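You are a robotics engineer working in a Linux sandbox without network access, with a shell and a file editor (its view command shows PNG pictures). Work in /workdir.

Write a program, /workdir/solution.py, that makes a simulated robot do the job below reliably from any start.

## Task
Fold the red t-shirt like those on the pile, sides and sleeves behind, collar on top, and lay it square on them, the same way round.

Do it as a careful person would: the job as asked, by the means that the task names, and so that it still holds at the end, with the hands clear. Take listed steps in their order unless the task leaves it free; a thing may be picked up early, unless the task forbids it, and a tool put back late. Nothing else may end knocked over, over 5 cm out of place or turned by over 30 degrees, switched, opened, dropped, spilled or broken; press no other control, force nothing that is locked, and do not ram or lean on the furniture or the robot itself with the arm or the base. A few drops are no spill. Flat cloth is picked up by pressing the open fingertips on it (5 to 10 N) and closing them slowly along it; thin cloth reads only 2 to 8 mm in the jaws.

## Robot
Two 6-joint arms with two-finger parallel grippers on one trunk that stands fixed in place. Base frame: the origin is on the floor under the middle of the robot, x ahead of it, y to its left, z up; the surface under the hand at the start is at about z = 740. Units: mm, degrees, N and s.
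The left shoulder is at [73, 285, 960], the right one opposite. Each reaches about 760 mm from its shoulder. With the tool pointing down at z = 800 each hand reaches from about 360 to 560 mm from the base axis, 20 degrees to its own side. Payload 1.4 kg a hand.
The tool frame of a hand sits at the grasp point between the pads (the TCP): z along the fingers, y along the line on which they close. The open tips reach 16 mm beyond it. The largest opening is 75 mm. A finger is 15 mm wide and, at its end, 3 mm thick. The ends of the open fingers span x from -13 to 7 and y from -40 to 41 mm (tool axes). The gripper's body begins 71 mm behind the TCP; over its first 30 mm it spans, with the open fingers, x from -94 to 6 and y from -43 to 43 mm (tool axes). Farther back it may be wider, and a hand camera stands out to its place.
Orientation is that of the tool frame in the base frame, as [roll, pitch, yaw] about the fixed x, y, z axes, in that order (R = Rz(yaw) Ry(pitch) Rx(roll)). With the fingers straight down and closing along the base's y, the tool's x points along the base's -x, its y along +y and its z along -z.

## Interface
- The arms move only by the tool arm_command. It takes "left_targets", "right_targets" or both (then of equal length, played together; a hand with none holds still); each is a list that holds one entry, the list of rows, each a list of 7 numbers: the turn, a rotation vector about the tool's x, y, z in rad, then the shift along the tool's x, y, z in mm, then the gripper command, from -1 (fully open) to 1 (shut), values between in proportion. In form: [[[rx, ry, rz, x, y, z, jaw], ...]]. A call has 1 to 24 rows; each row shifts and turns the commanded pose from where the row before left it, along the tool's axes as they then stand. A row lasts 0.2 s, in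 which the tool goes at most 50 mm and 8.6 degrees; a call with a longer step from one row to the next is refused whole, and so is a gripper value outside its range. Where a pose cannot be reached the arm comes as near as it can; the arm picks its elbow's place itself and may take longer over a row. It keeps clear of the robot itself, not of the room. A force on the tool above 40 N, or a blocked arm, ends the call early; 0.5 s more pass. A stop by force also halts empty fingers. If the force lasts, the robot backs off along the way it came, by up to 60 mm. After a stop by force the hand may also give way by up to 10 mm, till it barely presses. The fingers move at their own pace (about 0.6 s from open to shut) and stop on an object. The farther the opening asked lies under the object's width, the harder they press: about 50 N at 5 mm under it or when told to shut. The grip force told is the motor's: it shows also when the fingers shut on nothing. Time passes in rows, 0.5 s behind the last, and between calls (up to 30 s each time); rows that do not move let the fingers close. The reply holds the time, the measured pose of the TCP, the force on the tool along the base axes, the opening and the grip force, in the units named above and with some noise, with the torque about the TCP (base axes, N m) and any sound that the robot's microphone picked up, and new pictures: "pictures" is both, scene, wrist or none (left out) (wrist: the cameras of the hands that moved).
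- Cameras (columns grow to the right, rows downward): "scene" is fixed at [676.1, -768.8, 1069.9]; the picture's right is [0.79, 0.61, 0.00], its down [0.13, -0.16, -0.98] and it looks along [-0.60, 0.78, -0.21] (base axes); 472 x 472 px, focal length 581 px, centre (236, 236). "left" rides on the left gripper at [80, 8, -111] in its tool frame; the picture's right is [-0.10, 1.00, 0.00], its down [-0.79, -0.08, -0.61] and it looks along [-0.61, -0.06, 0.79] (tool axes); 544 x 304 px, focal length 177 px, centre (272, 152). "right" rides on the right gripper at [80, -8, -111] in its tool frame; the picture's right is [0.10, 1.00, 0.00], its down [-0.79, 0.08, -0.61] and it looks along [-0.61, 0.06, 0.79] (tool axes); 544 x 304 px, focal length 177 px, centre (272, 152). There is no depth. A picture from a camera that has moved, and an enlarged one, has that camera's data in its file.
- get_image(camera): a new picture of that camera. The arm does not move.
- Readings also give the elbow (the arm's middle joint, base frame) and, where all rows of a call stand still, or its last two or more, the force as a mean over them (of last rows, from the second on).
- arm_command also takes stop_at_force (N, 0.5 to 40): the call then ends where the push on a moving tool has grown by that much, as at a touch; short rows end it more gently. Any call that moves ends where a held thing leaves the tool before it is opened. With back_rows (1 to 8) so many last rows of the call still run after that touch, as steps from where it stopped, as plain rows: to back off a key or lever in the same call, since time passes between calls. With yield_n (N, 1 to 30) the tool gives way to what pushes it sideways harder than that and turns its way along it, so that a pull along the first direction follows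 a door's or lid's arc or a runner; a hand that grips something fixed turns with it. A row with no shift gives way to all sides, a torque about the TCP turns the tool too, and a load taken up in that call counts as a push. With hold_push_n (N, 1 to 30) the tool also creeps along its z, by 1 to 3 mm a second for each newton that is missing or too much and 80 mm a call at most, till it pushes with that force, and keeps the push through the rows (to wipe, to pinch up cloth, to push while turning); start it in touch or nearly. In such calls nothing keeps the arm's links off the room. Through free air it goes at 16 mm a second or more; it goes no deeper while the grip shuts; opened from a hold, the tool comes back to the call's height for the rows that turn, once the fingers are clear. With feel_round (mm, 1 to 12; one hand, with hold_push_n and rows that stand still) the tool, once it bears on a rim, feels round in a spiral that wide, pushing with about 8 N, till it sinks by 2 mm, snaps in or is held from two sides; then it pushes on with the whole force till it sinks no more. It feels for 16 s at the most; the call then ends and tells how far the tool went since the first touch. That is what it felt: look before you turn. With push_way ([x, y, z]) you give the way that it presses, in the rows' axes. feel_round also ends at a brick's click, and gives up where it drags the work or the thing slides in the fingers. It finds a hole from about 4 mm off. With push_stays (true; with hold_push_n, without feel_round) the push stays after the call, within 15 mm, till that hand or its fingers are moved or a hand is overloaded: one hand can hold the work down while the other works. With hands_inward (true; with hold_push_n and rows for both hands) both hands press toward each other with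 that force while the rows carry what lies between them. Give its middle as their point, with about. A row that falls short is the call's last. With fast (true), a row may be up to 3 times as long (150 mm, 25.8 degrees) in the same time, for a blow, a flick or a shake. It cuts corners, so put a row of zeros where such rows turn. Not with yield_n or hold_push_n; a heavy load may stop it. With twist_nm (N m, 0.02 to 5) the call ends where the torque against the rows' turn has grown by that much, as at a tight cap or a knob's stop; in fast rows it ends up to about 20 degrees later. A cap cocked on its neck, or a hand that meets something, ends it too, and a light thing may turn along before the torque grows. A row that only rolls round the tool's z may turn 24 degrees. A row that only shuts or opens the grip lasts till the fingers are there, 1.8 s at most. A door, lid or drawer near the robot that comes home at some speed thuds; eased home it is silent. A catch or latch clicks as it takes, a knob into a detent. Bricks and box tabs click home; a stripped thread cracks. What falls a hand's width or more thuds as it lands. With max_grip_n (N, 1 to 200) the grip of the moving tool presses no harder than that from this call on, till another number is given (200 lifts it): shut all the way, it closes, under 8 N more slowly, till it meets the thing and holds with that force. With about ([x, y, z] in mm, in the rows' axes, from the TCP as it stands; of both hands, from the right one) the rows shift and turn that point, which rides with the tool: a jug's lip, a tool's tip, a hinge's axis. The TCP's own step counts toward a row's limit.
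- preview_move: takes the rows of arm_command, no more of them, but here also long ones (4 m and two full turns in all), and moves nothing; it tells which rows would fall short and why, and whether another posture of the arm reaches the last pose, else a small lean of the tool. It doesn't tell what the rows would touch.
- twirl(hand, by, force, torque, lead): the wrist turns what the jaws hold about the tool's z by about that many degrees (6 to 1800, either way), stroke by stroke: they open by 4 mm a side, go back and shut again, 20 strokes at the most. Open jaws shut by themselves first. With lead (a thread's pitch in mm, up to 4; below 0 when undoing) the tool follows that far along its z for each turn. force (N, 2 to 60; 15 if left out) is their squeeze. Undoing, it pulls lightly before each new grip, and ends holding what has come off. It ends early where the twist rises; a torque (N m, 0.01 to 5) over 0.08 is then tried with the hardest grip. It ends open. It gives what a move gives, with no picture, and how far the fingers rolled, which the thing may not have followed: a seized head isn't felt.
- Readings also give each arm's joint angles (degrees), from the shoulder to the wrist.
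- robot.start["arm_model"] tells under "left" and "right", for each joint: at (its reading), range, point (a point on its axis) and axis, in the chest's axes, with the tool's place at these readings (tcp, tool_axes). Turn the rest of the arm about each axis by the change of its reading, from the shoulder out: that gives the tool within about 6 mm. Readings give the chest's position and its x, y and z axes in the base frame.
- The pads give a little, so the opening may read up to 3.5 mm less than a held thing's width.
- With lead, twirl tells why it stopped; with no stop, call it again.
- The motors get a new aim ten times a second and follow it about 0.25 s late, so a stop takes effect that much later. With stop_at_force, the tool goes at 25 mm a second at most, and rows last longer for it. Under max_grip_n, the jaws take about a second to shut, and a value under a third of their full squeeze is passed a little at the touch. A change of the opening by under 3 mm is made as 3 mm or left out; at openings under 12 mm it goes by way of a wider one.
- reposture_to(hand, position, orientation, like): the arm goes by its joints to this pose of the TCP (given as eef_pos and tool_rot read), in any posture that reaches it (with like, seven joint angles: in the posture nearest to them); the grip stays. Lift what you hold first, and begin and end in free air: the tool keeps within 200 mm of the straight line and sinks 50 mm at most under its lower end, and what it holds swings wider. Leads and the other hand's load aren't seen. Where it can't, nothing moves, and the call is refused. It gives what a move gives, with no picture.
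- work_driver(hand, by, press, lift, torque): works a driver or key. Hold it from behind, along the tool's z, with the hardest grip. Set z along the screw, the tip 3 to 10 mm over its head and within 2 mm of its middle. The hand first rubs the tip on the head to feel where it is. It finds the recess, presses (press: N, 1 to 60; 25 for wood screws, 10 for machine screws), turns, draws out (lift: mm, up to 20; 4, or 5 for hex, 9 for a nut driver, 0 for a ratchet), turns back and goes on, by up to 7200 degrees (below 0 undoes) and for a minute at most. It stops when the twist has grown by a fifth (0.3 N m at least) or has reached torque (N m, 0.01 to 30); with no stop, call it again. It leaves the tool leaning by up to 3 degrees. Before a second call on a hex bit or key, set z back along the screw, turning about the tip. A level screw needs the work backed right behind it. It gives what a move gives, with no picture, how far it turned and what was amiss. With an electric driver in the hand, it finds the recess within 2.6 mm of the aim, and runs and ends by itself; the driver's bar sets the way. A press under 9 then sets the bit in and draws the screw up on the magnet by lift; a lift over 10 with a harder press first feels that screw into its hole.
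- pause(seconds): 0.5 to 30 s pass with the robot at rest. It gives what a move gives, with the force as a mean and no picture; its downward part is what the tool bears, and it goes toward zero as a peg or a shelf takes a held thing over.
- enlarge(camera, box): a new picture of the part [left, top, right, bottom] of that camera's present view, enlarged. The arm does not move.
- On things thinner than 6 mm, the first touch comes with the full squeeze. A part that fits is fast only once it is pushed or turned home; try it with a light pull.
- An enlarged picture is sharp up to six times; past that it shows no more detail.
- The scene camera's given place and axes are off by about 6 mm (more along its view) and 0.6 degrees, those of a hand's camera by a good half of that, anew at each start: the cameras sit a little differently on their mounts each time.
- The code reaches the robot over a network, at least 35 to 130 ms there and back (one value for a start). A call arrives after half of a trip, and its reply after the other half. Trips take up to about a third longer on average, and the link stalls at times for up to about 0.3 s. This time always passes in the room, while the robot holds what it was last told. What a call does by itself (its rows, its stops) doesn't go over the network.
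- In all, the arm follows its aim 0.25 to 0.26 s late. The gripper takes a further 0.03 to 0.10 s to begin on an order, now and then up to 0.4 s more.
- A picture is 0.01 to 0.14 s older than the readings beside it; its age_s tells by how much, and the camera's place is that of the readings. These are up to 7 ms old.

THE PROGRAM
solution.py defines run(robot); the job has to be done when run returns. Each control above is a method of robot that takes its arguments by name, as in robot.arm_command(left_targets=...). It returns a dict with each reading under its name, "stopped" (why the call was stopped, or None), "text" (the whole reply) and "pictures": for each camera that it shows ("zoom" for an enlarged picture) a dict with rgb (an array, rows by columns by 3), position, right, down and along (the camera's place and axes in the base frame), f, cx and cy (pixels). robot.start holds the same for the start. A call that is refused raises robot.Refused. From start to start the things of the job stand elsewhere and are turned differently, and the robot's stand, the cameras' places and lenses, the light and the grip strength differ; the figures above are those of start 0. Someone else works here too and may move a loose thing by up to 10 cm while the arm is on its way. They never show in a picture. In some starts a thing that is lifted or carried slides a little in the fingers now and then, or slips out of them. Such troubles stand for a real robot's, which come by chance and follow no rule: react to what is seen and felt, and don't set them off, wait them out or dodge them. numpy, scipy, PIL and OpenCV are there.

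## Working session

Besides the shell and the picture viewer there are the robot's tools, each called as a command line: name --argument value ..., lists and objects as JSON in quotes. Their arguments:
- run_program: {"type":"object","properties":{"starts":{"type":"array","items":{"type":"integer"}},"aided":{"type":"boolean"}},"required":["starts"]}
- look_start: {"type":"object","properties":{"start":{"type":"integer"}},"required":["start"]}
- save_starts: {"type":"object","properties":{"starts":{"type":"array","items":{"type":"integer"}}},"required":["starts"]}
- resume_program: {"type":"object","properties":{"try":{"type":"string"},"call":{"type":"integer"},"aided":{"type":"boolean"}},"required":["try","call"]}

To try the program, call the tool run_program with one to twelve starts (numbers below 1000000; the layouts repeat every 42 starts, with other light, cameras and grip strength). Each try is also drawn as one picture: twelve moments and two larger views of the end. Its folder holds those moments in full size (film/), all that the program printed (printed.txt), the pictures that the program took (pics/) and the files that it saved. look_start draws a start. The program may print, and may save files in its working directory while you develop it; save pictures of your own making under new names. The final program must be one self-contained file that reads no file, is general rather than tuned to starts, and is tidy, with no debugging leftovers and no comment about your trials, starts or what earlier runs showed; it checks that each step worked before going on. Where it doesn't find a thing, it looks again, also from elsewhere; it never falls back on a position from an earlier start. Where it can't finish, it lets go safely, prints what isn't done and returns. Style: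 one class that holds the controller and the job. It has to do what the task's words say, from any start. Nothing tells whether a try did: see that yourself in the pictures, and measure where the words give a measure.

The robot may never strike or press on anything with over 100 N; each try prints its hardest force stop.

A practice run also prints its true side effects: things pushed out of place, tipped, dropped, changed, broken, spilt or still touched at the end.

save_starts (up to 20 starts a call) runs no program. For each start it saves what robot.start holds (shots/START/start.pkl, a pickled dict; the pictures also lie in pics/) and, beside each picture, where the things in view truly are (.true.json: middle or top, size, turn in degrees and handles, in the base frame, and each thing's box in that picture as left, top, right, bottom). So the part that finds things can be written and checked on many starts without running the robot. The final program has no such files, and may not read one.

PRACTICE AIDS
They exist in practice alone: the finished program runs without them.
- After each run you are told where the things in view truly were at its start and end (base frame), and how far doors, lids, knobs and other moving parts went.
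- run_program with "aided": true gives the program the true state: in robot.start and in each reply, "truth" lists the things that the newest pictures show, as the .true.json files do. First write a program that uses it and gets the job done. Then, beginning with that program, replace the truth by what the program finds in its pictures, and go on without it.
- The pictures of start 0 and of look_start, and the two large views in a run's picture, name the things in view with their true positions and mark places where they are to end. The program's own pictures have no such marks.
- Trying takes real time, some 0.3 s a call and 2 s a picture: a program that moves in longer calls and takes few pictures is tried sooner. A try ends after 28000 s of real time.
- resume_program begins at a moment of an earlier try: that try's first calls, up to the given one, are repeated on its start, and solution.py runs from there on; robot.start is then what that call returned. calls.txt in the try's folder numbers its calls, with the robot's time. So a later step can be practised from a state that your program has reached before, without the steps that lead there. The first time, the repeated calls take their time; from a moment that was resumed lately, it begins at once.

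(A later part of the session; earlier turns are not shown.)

View /workdir/view/m.jpg

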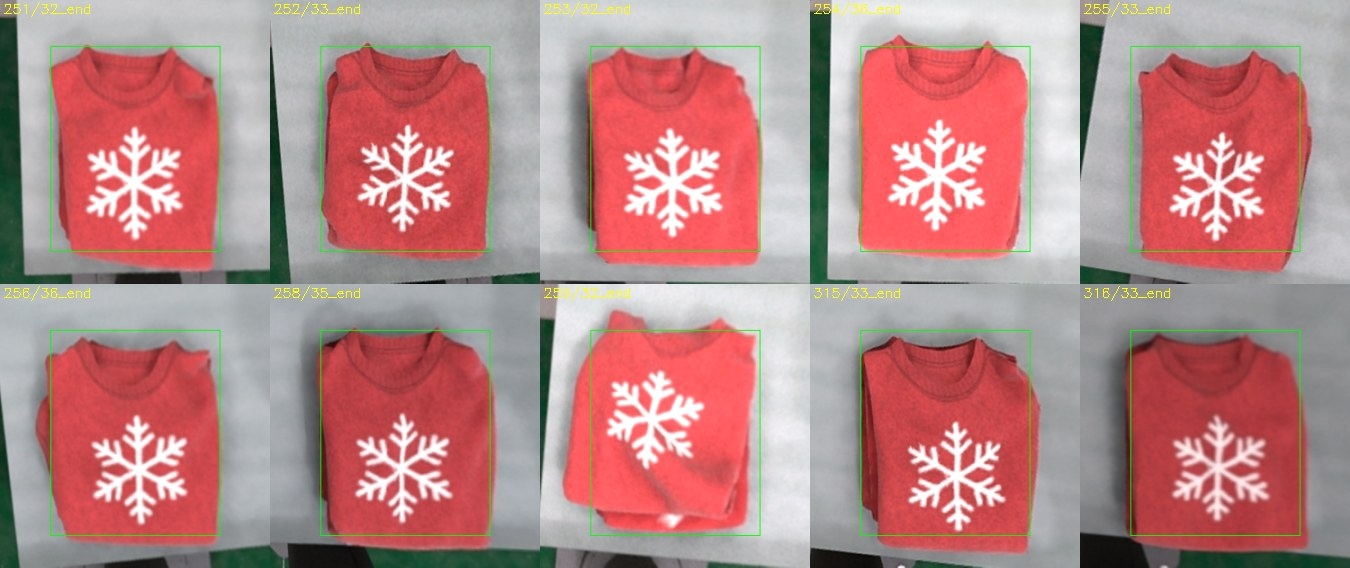

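```bash
cd /workdir; wc -l dev/core.py; cat dev/core.py | sed -n 1,520p
```

```text
1169 dev/core.py
"""Fold the red t-shirt from the basket and lay it on the pile of folded ones."""
from collections import namedtuple
from contextlib import suppress
from itertools import cycle, product

import cv2
import numpy as np
from scipy.ndimage import map_coordinates
from scipy.optimize import least_squares, minimize
from scipy.spatial.transform import Rotation, Slerp

UP = np.array([0.0, 0.0, 1.0])
SIDE = {"left": 1.0, "right": -1.0}

# The arm: links (mm), the bend built into the forearm and the joints' ranges (degrees).
UPPER_ARM, FOREARM, WRIST, HAND, BEND = 264.0, 252.3, 74.0, np.array([44.0, 0.0, 166.4]), 13.76
LOW = np.array([-148.0, -88, 2, -88, 2, -118])
HIGH = np.array([173.0, 118, 175, 88, 178, 118])
FINGER = 16.0
WIDEST = 75.0
REST = np.array([-15.0, 0, 105, 70, 90, 0])
# Postures that show the table in front of the robot from many sides.
SURVEY = {
    "left": [[-21, -6, 123, 79, 43, 99], [45, 22, 55, 74, 84, 107], [34, -3, 89, 51, 66, 86],
             [36, 6, 125, 2, 59, -91], [25, 39, 61, 72, 92, -32], [77, 11, 114, 76, 134, -100]],
    "right": [[-39, -3, 138, 67, 45, 101], [-30, -5, 136, 27, 41, 108], [20, 11, 123, 11, 53, 105],
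              [44, 37, 49, 71, 85, 99], [55, 34, 73, 79, 131, -2], [20, -23, 149, 10, 50, -102]],
}
# Spread of an arm's errors: joint zeros, camera shift, camera turn, shift of the whole arm.
ERROR_SPREAD = np.repeat([0.6, 2.5, 3.5, 0.35, 4.0], 3)

# The table and what stands on it. Charts of it have 1 mm pixels, columns along x, rows along y.
TABLE, PILE_TOP, RIM = 740.0, 779.0, 820.0
CHART_ORIGIN, CHART_SIZE = np.array([100.0, -1060.0]), (700, 1340)
BASKET_HALF, PILE_HALF = np.array([148.0, 113.0]), np.array([114.5, 94.5])
# The flat shirt, measured from the middle of its neck: u toward the hem, v to the left.
TOP_EDGE = ([0, 25, 51, 132, 238], [0, -3, -13, 33, 92])
LENGTH, BODY_HALF = 410.0, 154.0
# The strip that is left once the sides are folded in: its half width, and where the hands take it.
STRIP_HALF, GRIP_ACROSS, GRIP_FROM, GRIP_TO = 94.0, 66.0, 8.0, 60.0
DROP = LENGTH + 7 - GRIP_TO
# Where to look for a sleeve to take the shirt up by again, one heading after the other.
CORNER_HEADINGS = (-110, -170, -170, 60, -170)
# Up to these times (s) a failed step is made good, and an untidy shirt is folded anew.
RETRY_UNTIL, REFOLD_UNTIL = 800.0, 580.0

Place = namedtuple("Place", "middle angle")
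BASKET_ZONE = Place(np.array([420.0, -310.0, RIM]), 0.0)
ASIDE = Place(np.array([325.0, -840.0, RIM]), -65.0)
HANG = np.array([465.0, -200.0, 1380.0])
View = namedtuple("View", "rgb eye axes focal centre free")
# A grip on the top edge: how far out it is, how far its outer end is turned to the hem, how the tool leans.
Grip = namedtuple("Grip", "across twist lean")


class Setback(Exception):
    """A step did not work out."""


class FaceUp(Setback):
    """The shirt has come to lie on its back."""


class Untidy(Setback):
    """The shirt lies on the pile, but not neatly."""


def vec(*values):
    return np.array(values, float)


def unit(v):
    return np.asarray(v, float) / max(np.linalg.norm(v), 1e-9)


def turn(axis, degrees):
    return Rotation.from_rotvec(unit(axis) * np.radians(degrees)).as_matrix()


def heading(degrees):
    a = np.radians(degrees)
    return np.stack([np.cos(a), np.sin(a), 0 * a], -1)


def angle_of(v):
    return np.degrees(np.arctan2(v[1], v[0]))


def level(point, z):
    return vec(point[0], point[1], z)


def tool(yaw, lean):
    """Tool axes with the fingers down, leaning toward the heading yaw and closing across it."""
    return turn(UP, yaw) @ turn([0, 1, 0], 180 - lean)


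def foot(hand):
    return vec(60, 300 * SIDE[hand], 960)


def bearing(hand, point):
    return angle_of(point - foot(hand))


def forward(hand, q):
    """Place and axes of the tool for one set of joint angles or for an array of sets."""
    q, s = np.asarray(q, float), -SIDE[hand]
    out, pitch = heading(s * q[..., 0]), q[..., 1:4].sum(-1)
    place = foot(hand) + 20 * out
    for length, slope in ((UPPER_ARM, q[..., 1]), (FOREARM, q[..., 1] + q[..., 2] - BEND), (WRIST, pitch)):
        slope = np.radians(slope)[..., None]
        place = place + length * (out * np.sin(slope) + UP * np.cos(slope))
    arm = Rotation.from_euler("ZY", np.stack([s * q[..., 0], pitch], -1), degrees=True)
    wrist = Rotation.from_euler("XZ", np.stack([s * (q[..., 4] - 90), s * q[..., 5]], -1), degrees=True)
    axes = (arm * wrist).as_matrix()
    return place + axes @ HAND, axes


def inverse(hand, place, axes):
    """Joint angles for a tool pose; out of reach, the arm is stretched toward it."""
    s, w = -SIDE[hand], place - axes @ HAND - foot(hand)
    yaw = angle_of(w)
    out = heading(yaw)
    pitch = (np.degrees(np.arctan2(axes[:, 2] @ out, axes[2, 2])) + 60) % 360 - 60
    m = tool(yaw, 180 - pitch).T @ axes
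    u, v = w @ out - 20 - WRIST * np.sin(np.radians(pitch)), w[2] - WRIST * np.cos(np.radians(pitch))
    elbow = np.arccos(np.clip((u * u + v * v - UPPER_ARM ** 2 - FOREARM ** 2) / (2 * UPPER_ARM * FOREARM), -1, 1))
    lift = np.degrees(np.arctan2(u, v) - np.arctan2(FOREARM * np.sin(elbow), UPPER_ARM + FOREARM * np.cos(elbow)))
    elbow = np.degrees(elbow) + BEND
    return vec(s * yaw, lift, elbow, pitch - lift - elbow, 90 + s * np.degrees(np.arctan2(-m[1, 2], m[2, 2])),
               s * np.degrees(np.arctan2(-m[0, 1], m[0, 0])))


def comfortable(q, height):
    """Whether no joint is near its limit, nor the elbow stretched; only the table is worth a long reach."""
    return min((q - LOW).min(), (HIGH - q).min()) >= 3 and q[2] - BEND >= np.interp(height, [800, 1000], [15, 36])


def rows_along(tracks, openings, step, gently):
    """The rows that take the hands along these tracks of joint readings, in time with each other."""
    poses = {hand: forward(hand, track) for hand, track in tracks.items()}
    poses = {hand: (p, Rotation.from_matrix(a)) for hand, (p, a) in poses.items()}
    cost = np.max([np.maximum(np.linalg.norm(np.diff(p, axis=0), axis=1) / step,
                              np.degrees((r[:-1].inv() * r[1:]).magnitude()) / 8) for p, r in poses.values()], 0)
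    clock = np.r_[0, np.cumsum(cost + 1e-6)]
    share = np.linspace(0, 1, int(np.ceil(clock[-1] * (1.6 if gently else 1))) + 1)
    ticks = clock[-1] * ((1 - np.cos(np.pi * share)) / 2 if gently else share)
    rows = {}
    for hand, (p, r) in poses.items():
        p, r = np.array([np.interp(ticks, clock, c) for c in p.T]).T, Slerp(clock, r)(ticks)
        rows[hand] = np.c_[(r[:-1].inv() * r[1:]).as_rotvec(), r[:-1].inv().apply(np.diff(p, axis=0)),
                           np.full(len(ticks) - 1, 1 - 2 * openings[hand] / WIDEST)].tolist()
    return rows


def drift(hand, error):
    """Shift of an arm with these errors; its readings agree with the room in front of its foot."""
    q = vec(20, 15, 115, 50, 90, 20)
    return error[12:] + forward(hand, q)[0] - forward(hand, q + error[:6])[0]


def corrected(view, hand, q, error):
    """The view with the camera where it truly is on an arm with these errors."""
    (p0, a0), (p1, a1) = forward(hand, q), forward(hand, q + error[:6])
    mount = Rotation.from_rotvec(np.radians(error[9:12])).as_matrix()
    return view._replace(eye=p1 + drift(hand, error) + a1 @ (a0.T @ (view.eye - p0) + error[6:9]),
                         axes=view.axes @ a0 @ mount.T @ a1.T)


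def project(view, points):
    d = (points - view.eye) @ view.axes.T
    return view.centre + view.focal * d[..., :2] / np.maximum(d[..., 2:], 1e-3)


def rays(view, pixels):
    d = (np.asarray(pixels, float) - view.centre) / view.focal
    return np.concatenate([d, np.ones_like(d[..., :1])], -1) @ view.axes


def finger_clearance(u, v, opening=0.0):
    """How far a direction (in pixels from a hand camera's centre) lies clear of the gripper."""
    return np.minimum(70 - v, np.maximum(-34 - v, 0.85 * (abs(u) - 0.65 * (v + 34 + opening))))


def chart(view, z):
    """The picture spread out on the level z, and where it shows that level."""
    x, y = np.meshgrid(*(o + np.arange(n, dtype=np.float32) for o, n in zip(CHART_ORIGIN, CHART_SIZE)))
    uv = project(view, np.stack([x, y, np.full_like(x, z)], -1)).astype(np.float32) - 0.5
    uv = np.clip(uv, -9, 9999)
    return cv2.remap(view.rgb, uv, None, cv2.INTER_LINEAR), cv2.remap(view.free, uv, None, cv2.INTER_NEAREST) > 0


def white_balance(rgb):
    """Gains that take the colour cast out of a camera's picture of the grey table."""
    light = rgb.min(2)
    grey = np.median(rgb[light >= np.percentile(light, 60)], 0)
    return grey.min() / grey


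def redness(rgb):
    r, g, b = np.moveaxis(rgb.astype(np.float32), -1, 0)
    return (r - g - 2 * np.maximum(g - b, 0)) / (r + g + 20)


def is_red(rgb):
    return redness(rgb) > 0.2


def outlines(mask, least):
    """Outlines of the patches of a mask that cover at least so many pixels, the largest first."""
    found = cv2.findContours(mask.astype(np.uint8), cv2.RETR_EXTERNAL, cv2.CHAIN_APPROX_NONE)[0]
    return sorted((c[:, 0] for c in found if cv2.contourArea(c) >= least), key=cv2.contourArea, reverse=True)


def filled(outline, shape):
    return cv2.drawContours(np.zeros(shape[:2], np.uint8), [outline], 0, 1, -1) > 0


def disc(size):
    return cv2.getStructuringElement(cv2.MORPH_ELLIPSE, (size, size))


def closed(mask, size):
    return cv2.morphologyEx(mask.astype(np.uint8), cv2.MORPH_CLOSE, disc(size)) > 0


def middle_of(mask):
    return np.argwhere(mask).mean(0)[::-1] + CHART_ORIGIN


def whiteness(rgb, patch):
    """How white the largest light spot inside a red patch is, from 0 to 1."""
    white = np.clip(1.15 - redness(rgb) / 0.3, 0, 1) * cv2.erode(patch.astype(np.uint8), disc(7))
    spots = outlines(white > 0.5, 0)
    return white * cv2.dilate(filled(spots[0], rgb.shape).astype(np.uint8), disc(15)) if spots else 0 * white


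def printed_patch(rgb):
    """The red patch of a chart that encloses the most print, and that print."""
    patches = [filled(o, rgb.shape) for o in outlines(closed(is_red(rgb), 31), 15000)]
    prints = [whiteness(rgb, patch) for patch in patches]
    best = max(zip(patches, prints), key=lambda pair: (pair[1] > 0.5).sum(), default=None)
    return best if best and (best[1] > 0.5).sum() > 2000 else None


def match_print(pattern, white):
    """The affine map that lays the pattern on the print in a chart, or None."""
    warp = np.float32(np.c_[np.eye(2), middle_of(white > 0.5) - CHART_ORIGIN - (len(pattern) - 1) / 2])
    try:
        for blur in (4, 2):
            score, warp = cv2.findTransformECC(cv2.GaussianBlur(pattern, (0, 0), blur),
                                               cv2.GaussianBlur(white, (0, 0), blur), warp, cv2.MOTION_AFFINE)
    except cv2.error:
        return None
    return warp if score > 0.88 else None


def fit_rim(views, near):
    """Place of the basket whose rim, a thin light line, is best seen around a point, or None."""
    total, count = 0.0, 1e-3
    for view in views:
        rgb, seen = chart(view, RIM)
        light = cv2.GaussianBlur(rgb.min(2).astype(np.float32), (0, 0), 1.2)
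        light = np.log(np.maximum(light, 0.5 * np.percentile(light[seen], 80)))
        ridge = cv2.morphologyEx(light, cv2.MORPH_TOPHAT, np.ones((13, 13), np.uint8))
        total, count = total + np.minimum(ridge, 0.15) * (seen & ~is_red(rgb)), count + seen
    ridge = np.float32(total / count)
    along = np.linspace(-0.85, 0.85, 12)
    rim = np.concatenate([np.c_[along, s + 0 * along][:, ::k] for s in (-1, 1) for k in (-1, 1)]) * BASKET_HALF

    def support(image, poses):
        u, v = heading(poses[:, 2:])[..., :2], heading(poses[:, 2:] + 90)[..., :2]
        points = poses[:, None, :2] + rim[:, :1] * u + rim[:, 1:] * v - CHART_ORIGIN
        values = map_coordinates(image, [points[..., 1], points[..., 0]], order=1)
        return np.sqrt(values.reshape(len(poses), 4, -1).mean(2) + 1e-3).mean(1) ** 2

    steps = np.arange(-120, 121, 5.0)
    poses = np.stack(np.meshgrid(near.middle[0] + steps, near.middle[1] + steps, near.angle + np.arange(-45, 46, 3)), -1).reshape(-1, 3)
    best = poses[np.argmax(support(cv2.GaussianBlur(ridge, (0, 0), 3), poses))]
    fit = minimize(lambda x: -support(ridge, x[None])[0], best, method="Nelder-Mead",
                   options={"initial_simplex": best + np.r_[np.zeros((1, 3)), np.diag([3, 3, 1.5])]})
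    return Place(level(fit.x, RIM), fit.x[2]) if -fit.fun > 0.05 else None


def lowest_ray(view, favoured, near=None):
    """The steepest ray to the hanging shirt: near the vertical through a ray, or else under its lowest broad lobe.

    Of two lobes that hang about equally low, it takes the one that lies in the favoured direction.
    """
    found = [outline for outline in outlines(is_red(view.rgb), 1000) if rays(view, outline)[:, 2].max() > 0]
    if not found:
        return None

    def directions(mask):
        d = rays(view, np.argwhere(mask)[:, ::-1] + 0.5)
        return d / np.linalg.norm(d, axis=1, keepdims=True)

    shirt, width = filled(found[0], view.rgb.shape), 0.05
    if near is None:
        depth = cv2.distanceTransform(np.uint8(shirt), cv2.DIST_L2, 5)
        broad = directions(depth >= min(12, depth.max()))
        near, width = broad[np.argmin(broad[:, 2] - np.interp(broad @ favoured, [0.03, 0.11], [0, 0.07]))], 0.07
    shirt = directions(shirt)
    shirt = shirt[abs(shirt @ unit(np.cross(near, UP))) < width]
    return unit(shirt[shirt[:, 2] < shirt[:, 2].min() + 0.01].mean(0)) if len(shirt) else None


def spot(place, u, v, z):
    """The point u along a place's heading and v to the left of it, at the height z."""
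    return level(place.middle + u * heading(place.angle) + v * heading(place.angle + 90), z)


def sample(image, place, u, v):
    """A chart's values at points given along and across a place's heading."""
    along, across = heading(place.angle), heading(place.angle + 90)
    x, y = (place.middle[i] - CHART_ORIGIN[i] + u * along[i] + v * across[i] for i in (0, 1))
    return map_coordinates(np.float32(image), np.broadcast_arrays(y, x), order=1)


def shirt_patch(view, pile):
    """The patch of the chart that the shirt covers beside the pile, and whether its print shows."""
    rgb, seen = chart(view, TABLE + 4)
    corners = np.array([spot(pile, i * (PILE_HALF[0] + 4), j * (PILE_HALF[1] + 4), pile.middle[2] + 6)
                        for i in (-1, 1) for j in (-1, 1)])
    cast = view.eye + (corners - view.eye) * (view.eye[2] - TABLE - 4) / (view.eye[2] - corners[0, 2])
    hidden = filled(cv2.convexHull(np.int32(np.r_[corners, cast][:, :2] - CHART_ORIGIN)), rgb.shape)
    red = cv2.morphologyEx(np.uint8(is_red(rgb) & seen & ~hidden), cv2.MORPH_OPEN, disc(5))
    found = outlines(red, 8000)
    if not found:
        return None, False
    patch = filled(found[0], rgb.shape)
    return patch, (whiteness(rgb, patch) > 0.5).sum() > 1000


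def top_edge(right, left):
    """Points of the shirt's top edge, so far to the right and left, with the way into the cloth."""
    v = np.r_[np.arange(-right, left + 1, 8.0), np.arange(-56, 57, 8.0)]
    return np.c_[np.interp(abs(v), *TOP_EDGE), v, 1.1 + 0 * v, 0 * v]


def body_outline():
    """Points round the flat shirt without its sleeves, with the way into the cloth."""
    seams = [(u, side * BODY_HALF, 0, -side) for u in np.arange(210.0, 380, 12) for side in (-1, 1)]
    return np.r_[top_edge(125, 125), seams, [(LENGTH + 8, v, -1, 0) for v in np.arange(-120.0, 121, 20)]]


def fit_edge(patch, edge, near, reach=70.0, swing=24):
    """Place of the neck, heading for the hem, at which these edge points fit the patch best, and the misfit."""
    inside = np.uint8(patch)
    distance = cv2.distanceTransform(1 - inside, cv2.DIST_L2, 5) - cv2.distanceTransform(inside, cv2.DIST_L2, 5)

    def misfit(poses):
        along, across = heading(poses[:, 2:])[..., :2], heading(poses[:, 2:] + 90)[..., :2]
        total = 0
        for depth in (-6, 0, 6):
            u, v = (edge[:, :2] + depth * edge[:, 2:]).T[..., None]
            points = poses[:, None, :2] - CHART_ORIGIN + u * along + v * across
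            total += np.log1p(((map_coordinates(distance, points.T[::-1], order=1, mode="nearest") + depth) / 3) ** 2)
        return total.mean(0) / 3

    border = outlines(patch, 0)[0][::3] + CHART_ORIGIN
    border = np.r_[border[np.linalg.norm(border - near.middle[:2], axis=1) < reach], [near.middle[:2]]]
    poses = np.array([(x, y, near.angle + a) for x, y in border for a in range(-swing, swing + 1, 3)])
    best = poses[np.argmin(misfit(poses))]
    fit = minimize(lambda x: misfit(x[None])[0], best, method="Nelder-Mead",
                   options={"initial_simplex": best + np.r_[np.zeros((1, 3)), np.diag([2, 2, 2])]})
    return Place(level(fit.x, TABLE), fit.x[2]), fit.fun


def sleeve_spot(patch, neck, side):
    """Where to pinch the sleeve on this side, so far along and out from the neck; None if it is not spread out."""
    u, v = np.arange(20.0, 250), np.arange(BODY_HALF - 20, 280)
    covered = sample(patch, neck, u[:, None], side * v) > 0.5
    wide = np.flatnonzero(covered.sum(0) > 28)
    if not len(wide) or v[wide[-1]] < BODY_HALF + 25:
        return None
    out = min(wide[-1] - 24, 194 - int(v[0]))
    return u[covered[:, out + 10:out + 20].any(1)].mean(), v[out]


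def side_edges(patch, neck, u):
    """How far the shirt reaches to the right and to the left of its middle line, so far from the neck."""
    v = np.arange(-300.0, 301)
    covered = sample(patch, neck, np.asarray(u, float)[:, None], v) > 0.5
    return -np.where(covered, v, 0).min(1), np.where(covered, v, 0).max(1)


def corner_spot(patch, toward):
    """Where to pinch the corner of a patch that juts out most toward this heading, and the way into the cloth."""
    body = cv2.distanceTransform(np.uint8(patch), cv2.DIST_L2, 5)
    jut = cv2.distanceTransform(np.uint8(body < min(60, 0.8 * body.max())), cv2.DIST_L2, 5)
    border, inside = outlines(patch, 0)[0], np.argwhere(patch)[:, ::-1]
    corner = border[np.argmax(border @ heading(toward)[:2] + 1.5 * jut[border[:, 1], border[:, 0]])]
    inward = unit(level(inside[np.linalg.norm(inside - corner, axis=1) < 70].mean(0) - corner, 0))
    return level(corner + CHART_ORIGIN, TABLE + 6) + 34 * inward, inward


def collar_roughness(rgb, mark):
    """How sharply light and shade change between the print at mark and the collar; a turned-back collar shows so."""
    u, v = np.arange(62.0, 104)[:, None], np.arange(-75.0, 76)
    light = sample(np.log(cv2.GaussianBlur(rgb.sum(2, np.float32), (0, 0), 1.5) + 1), mark, u, v)
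    red = sample(cv2.erode(np.uint8(redness(rgb) > 0.27), disc(7)), mark, u, v) > 0.99
    return np.percentile(abs(light[5:] - light[:-5]) * (red[5:] & red[:-5]), 97)


def crossing(eyes, directions):
    """The point nearest to all rays."""
    across = [np.eye(3) - np.outer(d, d) for d in directions]
    return np.linalg.lstsq(sum(across), sum(a @ e for a, e in zip(across, eyes)), rcond=None)[0]


def area(middle, half_x, half_y, z):
    return region(Place(middle, 0), (-half_x, half_x), (-half_y, half_y), z)


def region(place, along, across, z):
    """A grid of points over a rectangle that is given along and across a place's heading."""
    return np.array([spot(place, u, v, z) for u in np.linspace(*along, 5) for v in np.linspace(*across, 7)])


class ShirtFolder:
    """Drives both arms in the room's true frame and does the job with them."""

    def __init__(self, robot):
        self.robot = robot
        self.state = dict(robot.start)
        self.error = {hand: np.zeros(15) for hand in SIDE}
        self.jaw = {hand: min(self.state[hand + "_opening"], WIDEST) for hand in SIDE}
        self.mount, self.gains, self.grips = {}, {}, {}
        self.pile, self.collar = None, 88.0
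        for hand in SIDE:
            picture, (place, axes) = robot.start["pictures"][hand], self.read_pose(hand)
            self.mount[hand] = (axes.T @ (picture["position"] - place),
                                np.array([picture[k] for k in ("right", "down", "along")]) @ axes)
            self.gains[hand] = white_balance(picture["rgb"])

    # ---- Moving ----

    def call(self, name, **arguments):
        reply = getattr(self.robot, name)(**arguments)
        self.state.update(reply)
        return reply

    def read_pose(self, hand):
        axes = Rotation.from_euler("xyz", self.state[hand + "_tool_rot"], degrees=True).as_matrix()
        return vec(*self.state[hand + "_eef_pos"]), axes

    def joints(self, hand):
        return inverse(hand, *self.read_pose(hand))

    def pose(self, hand, q=None):
        """True place and axes of the fingertips, now or at these joint readings."""
        place, axes = forward(hand, (self.joints(hand) if q is None else q) + self.error[hand][:6])
        return place + drift(hand, self.error[hand]) + FINGER * axes[..., 2], axes

    def solve(self, hand, tip, axes):
        """Joint readings that put the fingertips there, leaning the tool as far as the reach asks."""
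        tip, hinge = tip - drift(hand, self.error[hand]), heading(bearing(hand, tip) - 90)
        for height, lean in product((tip[2], TABLE), sorted(range(-60, 91), key=abs)):
            leant = turn(hinge, lean) @ axes
            for _ in range(4):
                q = inverse(hand, tip - FINGER * leant[:, 2], leant) - self.error[hand][:6]
                if abs(q[5]) < HIGH[5] - 4:
                    break
                leant = leant @ turn(UP, SIDE[hand] * (q[5] - np.sign(q[5]) * (HIGH[5] - 6)))
            if comfortable(q, height):
                return q
        raise Setback(f"the {hand} hand cannot reach {tip.round()}")

    def send(self, rows, **options):
        for i in range(0, max(map(len, rows.values())), 24):
            reply = self.call("arm_command", **{h + "_targets": [r[i:i + 24]] for h, r in rows.items()}, **options)
            if reply["stopped"]:
                raise Setback(reply["stopped"].split(";")[0])

    def follow(self, tracks, step=44.0, gently=False):
        """Go through finely spaced joint readings, taking them up again where the hands stop short.

        A stop ends the move, but for a single jerk of the cloth between the hands.
        """
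        for again in range(3):
            try:
                self.send(rows_along(tracks, self.jaw, step, gently))
            except Setback:
                if again or not all(map(self.holds, SIDE)):
                    raise
            gaps = np.max([np.linalg.norm(forward(h, t)[0] - self.read_pose(h)[0], axis=1) for h, t in tracks.items()], 0)
            if gaps[-1] < 30:
                return
            tracks = {hand: [self.joints(hand), *track[np.argmin(gaps):]] for hand, track in tracks.items()}
        raise Setback("a hand falls short of its aim")

    def swing(self, postures, **pace):
        """Go to joint readings by turning the joints evenly."""
        self.follow({hand: np.linspace(self.joints(hand), q, 40) for hand, q in postures.items()}, **pace)

    def travel(self, ways, step=44.0, gently=False):
        """Take the fingertips along straight lines through poses, as many for each hand."""
        tracks = {}
        for hand, way in ways.items():
            tracks[hand] = [self.joints(hand)]
            for (p0, a0), (p1, a1) in zip([self.pose(hand)] + way, way):
                spin = Rotation.from_matrix(a0.T @ a1).as_rotvec()
                for t in np.linspace(0, 1, 13)[1:]:
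                    axes = a0 @ Rotation.from_rotvec(t * spin).as_matrix()
                    tracks[hand].append(self.solve(hand, p0 + t * (p1 - p0), axes))
        self.follow(tracks, step, gently)

    def settle(self, goals, within=3.5):
        """Take up what the soft joints have left short of these poses."""
        for _ in range(2):
            short = {h: [g] for h, g in goals.items() if np.linalg.norm(self.pose(h)[0] - g[0]) > within}
            if short:
                self.travel(short)

    def jaws(self, openings, rows=1, **options):
        """Bring the jaws to these openings over so many rows while the tools stand still."""
        steps = {hand: np.linspace(self.jaw[hand], opening, rows + 1)[1:] for hand, opening in openings.items()}
        self.jaw.update(openings)
```

```bash
cd /workdir; cat dev/core.py | sed -n 521,860p
```

```text
        self.send({h: [[0.0] * 6 + [1 - 2 * float(o) / WIDEST] for o in s] for h, s in steps.items()}, **options)

    def holds(self, hand):
        return self.jaw[hand] == 0 and self.state[hand + "_opening"] > 0.8

    def check_hold(self, *hands):
        if not all(map(self.holds, hands)):
            raise Setback("the shirt slipped from the fingers")

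    # ---- Seeing ----

    def snap(self, hand, points=None):
        """A view from a hand's camera, enlarged to the points if any are given."""
        picture = self.call("get_image", camera=hand)["pictures"][hand]
        view = self.as_view(hand, picture)
        if points is not None:
            uv = project(view, points)
            box = np.r_[np.maximum(uv.min(0) - 12, 0), np.minimum(uv.max(0) + 12, view.rgb.shape[1::-1])]
            view = self.as_view(hand, self.call("enlarge", camera=hand, box=[int(b) for b in box])["pictures"]["zoom"])
        return view

    def as_view(self, hand, picture):
        view = View(np.uint8(picture["rgb"] * self.gains[hand]), vec(*picture["position"]),
                    np.array([picture[k] for k in ("right", "down", "along")]), picture["f"],
                    vec(picture["cx"], picture["cy"]), None)
        pixels = np.stack(np.meshgrid(*map(np.arange, view.rgb.shape[1::-1])), -1)
        d = rays(view, pixels) @ self.read_pose(hand)[1] @ self.mount[hand][1].T
        free = finger_clearance(*np.moveaxis(177 * d[..., :2] / d[..., 2:], -1, 0), self.jaw[hand]) > 0
        return corrected(view._replace(free=free.astype(np.uint8)), hand, self.joints(hand), self.error[hand])

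    def viewpoint(self, hand, points, lowest=930.0):
        """Joint readings from which the camera sees level points large, squarely and clear of the fingers."""
        offset, camera = self.mount[hand]
        low, high = np.maximum(LOW + 6, [-95, -35, 35, -90, 35, -120]), np.minimum(HIGH - 6, [75, 120, 180, 90, 145, 120])

        def merit(q):
            tip, axes = self.pose(hand, q)
            eye = tip + axes @ (offset - FINGER * UP)
            d = points - eye[:, None]
            seen = d @ axes @ camera.T
            u, v = np.moveaxis(177 * seen[..., :2] / np.maximum(seen[..., 2:], 1), -1, 0)
            margin = np.minimum(np.minimum(250 - abs(u), v + 150), finger_clearance(u, v)).min(1)
            distance = np.linalg.norm(d, axis=2)
            facing = np.maximum(-d[..., 2] / distance, 1e-6)
            return ((np.log(facing / distance ** 2) + 2 * facing).mean(1) + 0.1 * np.minimum(margin - 6, 0)
                    - 0.05 * np.maximum(lowest - np.minimum(tip[:, 2], eye[:, 2] - 20), 0)
                    - 0.05 * np.maximum(160 - np.minimum(tip[:, 0], eye[:, 0]), 0) - 0.002 * abs(q - REST).max(1))

        random = np.random.default_rng(0)
        q = random.uniform(low, high, (4000, 6))
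        for spread in (15, 10, 6, 4, 2, 1):
            q = q[np.argsort(-merit(q))[:30]]
            q = np.clip(np.r_[q, np.repeat(q, 30, 0) + random.normal(0, spread, (900, 6))], low, high)
        return q[np.argmax(merit(q))]

    def aim(self, hand, points):
        self.jaw[hand] = 0.0
        self.swing({hand: self.viewpoint(hand, points)})
        self.call("pause", seconds=1.0)

    def look(self, hand, points):
        self.aim(hand, points)
        return self.snap(hand, points)

    def rest(self, *hands):
        self.swing({hand: REST for hand in hands})

    def calibrate(self):
        """Find both arms' errors from the print on the pile as it shows from many postures; gives its place."""
        self.jaw = {hand: 0.0 for hand in SIDE}
        self.rest(*SIDE)
        for aside in (0, 6, -6):
            shots = []
            for hand in SIDE:
                for posture in SURVEY[hand]:
                    self.swing({hand: posture + vec(aside, 0, 0, 0, 0, 0)})
                    self.call("pause", seconds=0.5)
                    view = self.snap(hand)
                    found = printed_patch(chart(view, PILE_TOP)[0])
                    if found:
                        shots.append((hand, self.joints(hand), view, found[1]))
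                self.rest(hand)
            mark = self.fit_errors(shots)
            if mark is not None:
                return mark
        raise Setback("the print on the pile is not to be made out")

    def fit_errors(self, shots):
        """Set the arms' errors so that all views of the print agree; gives its place, or None if they don't."""
        marks = 40.0 * np.array([(0, 0), (1, 0), (-1, 0), (0, 1), (0, -1)])
        seen = []
        for *_, white in sorted(shots, key=lambda shot: -shot[2].axes[2, 2] ** 2):
            pattern = cv2.getRectSubPix(white, (161, 161), tuple(middle_of(white > 0.5) - CHART_ORIGIN))
            warps = [(shot, match_print(pattern, shot[3])) for shot in shots]
            seen = max(seen, [(hand, q, view, np.c_[marks + 80, np.ones(5)] @ warp.T + CHART_ORIGIN)
                              for (hand, q, view, _), warp in warps if warp is not None], key=len)
            if len(seen) == len(shots):
                break
        if min(sum(shot[0] == hand for shot in seen) for hand in SIDE) < 4:
            return None

        def misfit(x):
            points = x[30:33] + np.c_[marks @ (np.eye(2) + x[33:].reshape(2, 2)), np.zeros(5)]
            error = dict(zip(SIDE, x[:30].reshape(2, 15)))
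            pixels = [project(corrected(view, hand, q, error[hand]), points)
                      - project(view, np.c_[spots, np.full(5, PILE_TOP)]) for hand, q, view, spots in seen]
            return np.r_[np.ravel(pixels) / 0.7, x[:30] / np.tile(ERROR_SPREAD, 2), (x[32] - PILE_TOP) / 3]

        fit = least_squares(misfit, np.r_[np.zeros(30), seen[0][3][0], PILE_TOP, np.zeros(4)], x_scale="jac")
        if np.std(fit.fun[:-31]) > 1.5:
            return None
        self.error = dict(zip(SIDE, fit.x[:30].reshape(2, 15)))
        return fit.x[30:33]

    # ---- The pile and the basket ----

    def find_pile(self, near):
        """Place of the pile's top; its angle points to the collar."""
        for half in (150, 230):
            found = printed_patch(chart(self.look("left", area(near, half, half, PILE_TOP)), PILE_TOP)[0])
            if found:
                middle, size, angle = cv2.minAreaRect(outlines(found[0], 0)[0])
                near, angle = level(middle + CHART_ORIGIN, PILE_TOP), (angle + 45) % 90 - 45
                if abs(min(size) - 185) < 15 and abs(max(size) - 223) < 15:
                    return Place(near + 4 * heading(angle), angle)
        raise Setback("the pile is not to be seen")

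    def find_basket(self, *places):
        """Place of the basket, looked for from several sides round each of these places."""
        for near in places:
            views = []
            for shift in (0, -90, 90):
                self.aim("right", area(near.middle + vec(0, shift, 0), 150, 130, RIM - 30))
                views.append(self.snap("right"))
                basket = fit_rim(views, near)
                if basket:
                    return basket
        raise Setback("the basket is not to be seen")

    def move_basket(self, basket, goal):
        """Slide the basket to the goal, again if it does not stand there; gives its place."""
        for _ in range(4):
            basket = self.find_basket(*((goal, basket) if self.slide_basket(basket, goal) else (basket, goal)))
            if np.linalg.norm(basket.middle - goal.middle) < 28 and abs(basket.angle - goal.angle) < 12:
                return basket
        raise Setback("the basket does not go where it should")

    def slide_basket(self, basket, goal):
        """Take the basket by its left wall and slide it round the right arm's foot; tells whether it was held."""
        def grip_at(place):
            return level(place.middle + BASKET_HALF[1] * heading(place.angle + 90), RIM - 28), tool(place.angle, 30)

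        base = level(foot("right"), RIM)
        ends = np.array([(np.linalg.norm(p.middle - base), bearing("right", p.middle), p.angle) for p in (basket, goal)])
        way = [grip_at(Place(base + r * heading(a), angle)) for r, a, angle in np.linspace(*ends, 7)[1:]]
        tip, axes = grip_at(basket)
        self.jaw["right"] = 44.0
        self.swing({"right": self.solve("right", tip + 120 * UP, axes)})
        self.travel({"right": [(tip + 45 * UP, axes)]})
        self.settle({"right": (tip + 45 * UP, axes)})
        self.travel({"right": [(tip, axes)]}, 25)
        self.jaws({"right": 0.0})
        held = self.holds("right")
        if held:
            self.travel({"right": way})
        self.jaws({"right": 30.0})
        tip, axes = self.pose("right")
        self.travel({"right": [(tip + 50 * UP, axes), (tip - 50 * axes[:, 2] + 100 * UP, axes)]})
        return held

    # ---- Handling cloth ----

    def upright(self, hand, tip, lean=0.0, roll=0.0):
        """The reachable pose at tip whose tool leans nearest to so much away from the arm's foot."""
        return tip, self.pose(hand, self.solve(hand, tip, tool(bearing(hand, tip), lean) @ turn(UP, roll)))[1]

    def least_lean(self, hand, tip, yaw, lean):
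        """How far, from this lean up, the tool has to lean toward yaw to press on the table at tip."""
        for lean in range(lean, 46):
            axes = tool(yaw, lean)
            pressed = tip - drift(hand, self.error[hand]) - 22 * UP - (FINGER - 4) * axes[:, 2]
            if comfortable(inverse(hand, pressed, axes) - self.error[hand][:6], TABLE):
                return lean
        raise Setback(f"the {hand} hand cannot pinch at {tip.round()}")

    def squarely(self, hand, tip, yaw, lean=0):
        """The pose at tip with level fingertips that close across yaw."""
        return tip, tool(yaw, self.least_lean(hand, tip, yaw, lean))

    def strokes(self, hand, steps, openings):
        """Rows that shift a hand by these steps, in the room's axes, with the jaws at these openings."""
        self.jaw[hand] = openings[-1]
        return np.c_[0 * steps, steps @ self.pose(hand)[1], 1 - 2 * openings / WIDEST].tolist()

    def approach(self, spots, opening, hover):
        """Bring the open fingertips from so high above to just over these poses, the right hand first."""
        for hand, (tip, axes) in sorted(spots.items(), reverse=True):
            self.jaw[hand] = opening
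            self.swing({hand: self.solve(hand, tip + hover * UP, axes)})
        near = {hand: (tip + 12 * UP, axes) for hand, (tip, axes) in spots.items()}
        self.travel({hand: [pose] for hand, pose in near.items()})
        self.settle(near)

    def press(self, hand, push, rows, slant):
        """Go through rows with the fingertips pressed down; gives the way of the push.

        The soft wrist would skid if the push did not slant back toward the arm.
        """
        tip, axes = self.pose(hand)
        way = unit(-UP - slant * level(axes[:, 2], 0) - 0.1 * heading(bearing(hand, tip)))
        for rows in (rows, [[0.0] * 6 + rows[-1][6:]] * 3):
            if not self.call("arm_command", hold_push_n=float(-push * way[2]), push_way=(way @ axes).tolist(),
                             **{hand + "_targets": [rows]})["stopped"]:
                break
        return way

    def pinch(self, spots, inward, opening=46.0, hover=60.0, follow=0.0):
        """Press the open fingertips on cloth at these poses and shut them, going inward by follow as they shut.

        Where that catches nothing, they try again a little farther in.
        """
        for again in range(3):
            self.approach({hand: (tip + 6 * again * inward, axes) for hand, (tip, axes) in spots.items()},
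                          opening + 6 * again, hover)
            shut, ways = np.interp(range(12), [4, 10], [0, 1]), {}
            for hand, (_, axes) in spots.items():
                rows = self.strokes(hand, np.outer(np.diff(shut, prepend=0), follow * inward), (1 - shut) * self.jaw[hand])
                ways[hand] = self.press(hand, 6.5 + 1.5 * again, rows, 1.2 + 0.4 * axes[2, 2])
            self.travel({hand: [(self.pose(hand)[0] - 22 * way + 12 * UP, self.pose(hand)[1])] for hand, way in ways.items()})
            if all(map(self.holds, spots)):
                return
            self.let_go({hand: np.zeros(3) for hand in spots}, 44.0)
        raise Setback("the fingers catch no cloth")

    def slide(self, tip, yaw, shift, twist=0.0):
        """Press the open right fingertips on the cloth at tip and slide it over the table, turning it by twist."""
        axes = self.squarely("right", tip + shift, yaw)[1]
        self.approach({"right": (tip, axes)}, 70.0, 60.0)
        track = [self.solve("right", tip + t * shift, turn(UP, t * twist) @ axes) for t in np.linspace(0, 1, 9)]
        rows = rows_along({"right": track}, self.jaw, max(8, np.linalg.norm(shift) / 15), False)["right"]
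        still = [0.0] * 6 + rows[0][6:]
        self.press("right", 5.0, [still] * 6 + rows + [still], 0.3)
        tip, axes = self.pose("right")
        self.travel({"right": [(tip + 70 * UP - 20 * level(axes[:, 2], 0), axes)]}, 25)

    def let_go(self, shifts, opening=32.0, rise=6.0):
        """Open the jaws, draw them off the cloth by these shifts and lift them."""
        self.jaws({hand: opening for hand in shifts})
        poses = {hand: self.pose(hand) for hand in shifts}
        self.travel({hand: [(tip + shifts[hand] + rise * UP, axes), (tip + 1.2 * shifts[hand] + 70 * UP, axes)]
                     for hand, (tip, axes) in poses.items()}, 25)

    def set_down(self):
        """Lay down what the hands still hold, well beside the pile, and take them away."""
        holding = [hand for hand in SIDE if self.holds(hand)]
        for hand in SIDE:
            tip, axes = self.pose(hand)
            if holding[-1:] == [hand]:
                free = vec(380, -340 + 60 * SIDE[hand], 1180)
                self.travel({hand: [(level(tip, max(tip[2], 1180)), axes), self.upright(hand, free, 45),
                                    self.upright(hand, level(free, TABLE + 50))]})
            self.jaws({hand: 44.0})
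            tip, axes = self.pose(hand)
            self.travel({hand: [(level(tip - 40 * axes[:, 2], max(tip[2], 960)), axes)]})
            self.rest(hand)

    # ---- From the basket to the table ----

    def take_from_basket(self, basket):
        """Pinch the sleeve at the near end of the heap and lift it; tells whether the shirt was in the basket."""
        view = self.look("right", area(basket.middle - 50 * heading(basket.angle), 90, 90, TABLE + 10))
        along = heading(basket.angle)
        heaps = [o + CHART_ORIGIN for o in outlines(is_red(chart(view, TABLE + 8)[0]), 4000)]
        heaps = [o for o in heaps if np.linalg.norm(o.mean(0) - basket.middle[:2]) < 170]
        if not heaps:
            return False
        tip = spot(Place(level(heaps[0][np.argmin(heaps[0] @ along[:2])], 0), basket.angle), 17, -8, TABLE + 6)
        axes = self.pose("right", self.solve("right", tip + 10 * UP, tool(basket.angle, 0)))[1]
        self.watch()
        self.pinch({"right": (tip, axes)}, along, 45.0, 130.0)
        base, toward = level(foot("right"), 0), bearing("right", tip)
        way = [self.upright("right", base + r * heading(toward + a) + z * UP, lean)
               for r, a, z, lean in ((550, 8, 1200, 65), (500, 18, 1350, 90))]
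        self.travel({"right": [(level(tip, 940), axes)] + way})
        return True

    def take_from_table(self, toward):
        """Pinch the corner that juts out toward this heading and lift it; tells whether the shirt lay there."""
        try:
            patch, _ = self.survey(self.place_for_shirt(262, 20, 268), (-30, 420), (-230, 230))
        except Setback:
            return False
        self.take_up(*corner_spot(patch, toward))
        return True

    def take_from_pile(self):
        """Pinch the collar of the badly folded shirt and lift it off the pile."""
        self.rest("left")
        self.take_up(spot(self.pile, self.collar, -25, PILE_TOP + 22), -heading(self.pile.angle))

    def take_up(self, tip, inward):
        self.pinch({"right": self.squarely("right", tip, bearing("right", tip))}, inward, 40.0)
        self.travel({"right": [self.upright("right", level(tip, 1100), 30), self.upright("right", vec(480, -260, 1340), 85)]})
        self.watch()

    def watch(self, height=1053.0, lean=55.0):
        """Turn the left camera to where the shirt ends that hangs from the right hand."""
        toward = bearing("left", HANG)
        self.jaw["left"] = 56.0
        self.swing({"left": self.solve("left", level(HANG, height) - 175 * heading(toward), tool(toward, lean))})

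    def sight_low_tip(self, near=None):
        """The left camera's place and its ray to the low tip of the hanging shirt, once that is at rest.

        Hung up by its right sleeve, the shirt shows its hem to the right of the other sleeve.
        """
        last = np.zeros(3)
        for _ in range(7):
            view = self.snap("left")
            ray = lowest_ray(view, heading(angle_of(HANG - view.eye) - 90), near)
            if ray is None:
                raise Setback("no shirt hangs from the hand")
            if np.linalg.norm(ray - last) < 0.015:
                break
            last = ray
            self.call("pause", seconds=0.5)
        return view.eye, unit(ray)

    def catch_low_tip(self):
        """Let the shirt hang from the right hand and take its lowest corner with the left."""
        self.swing({"right": self.solve("right", HANG, tool(15, 90))}, gently=True)
        for _ in range(3):
            above = self.sight_low_tip()
            self.watch(1020.0, 85.0)
            tip = crossing(*zip(above, self.sight_low_tip(above[1])))
            if np.linalg.norm(tip - level(HANG, 980)) < 170:
                tip, axes = level(tip, max(tip[2], PILE_TOP + 130)), tool(bearing("left", tip), 90)
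                self.travel({"left": [(tip + ahead * axes[:, 2] + up * UP, axes) for ahead, up in ((-95, -10), (-30, -20))]})
                self.travel({"left": [(tip + 22 * axes[:, 2] + 13 * UP, axes)]})
                self.jaws({"left": 0.0})
```

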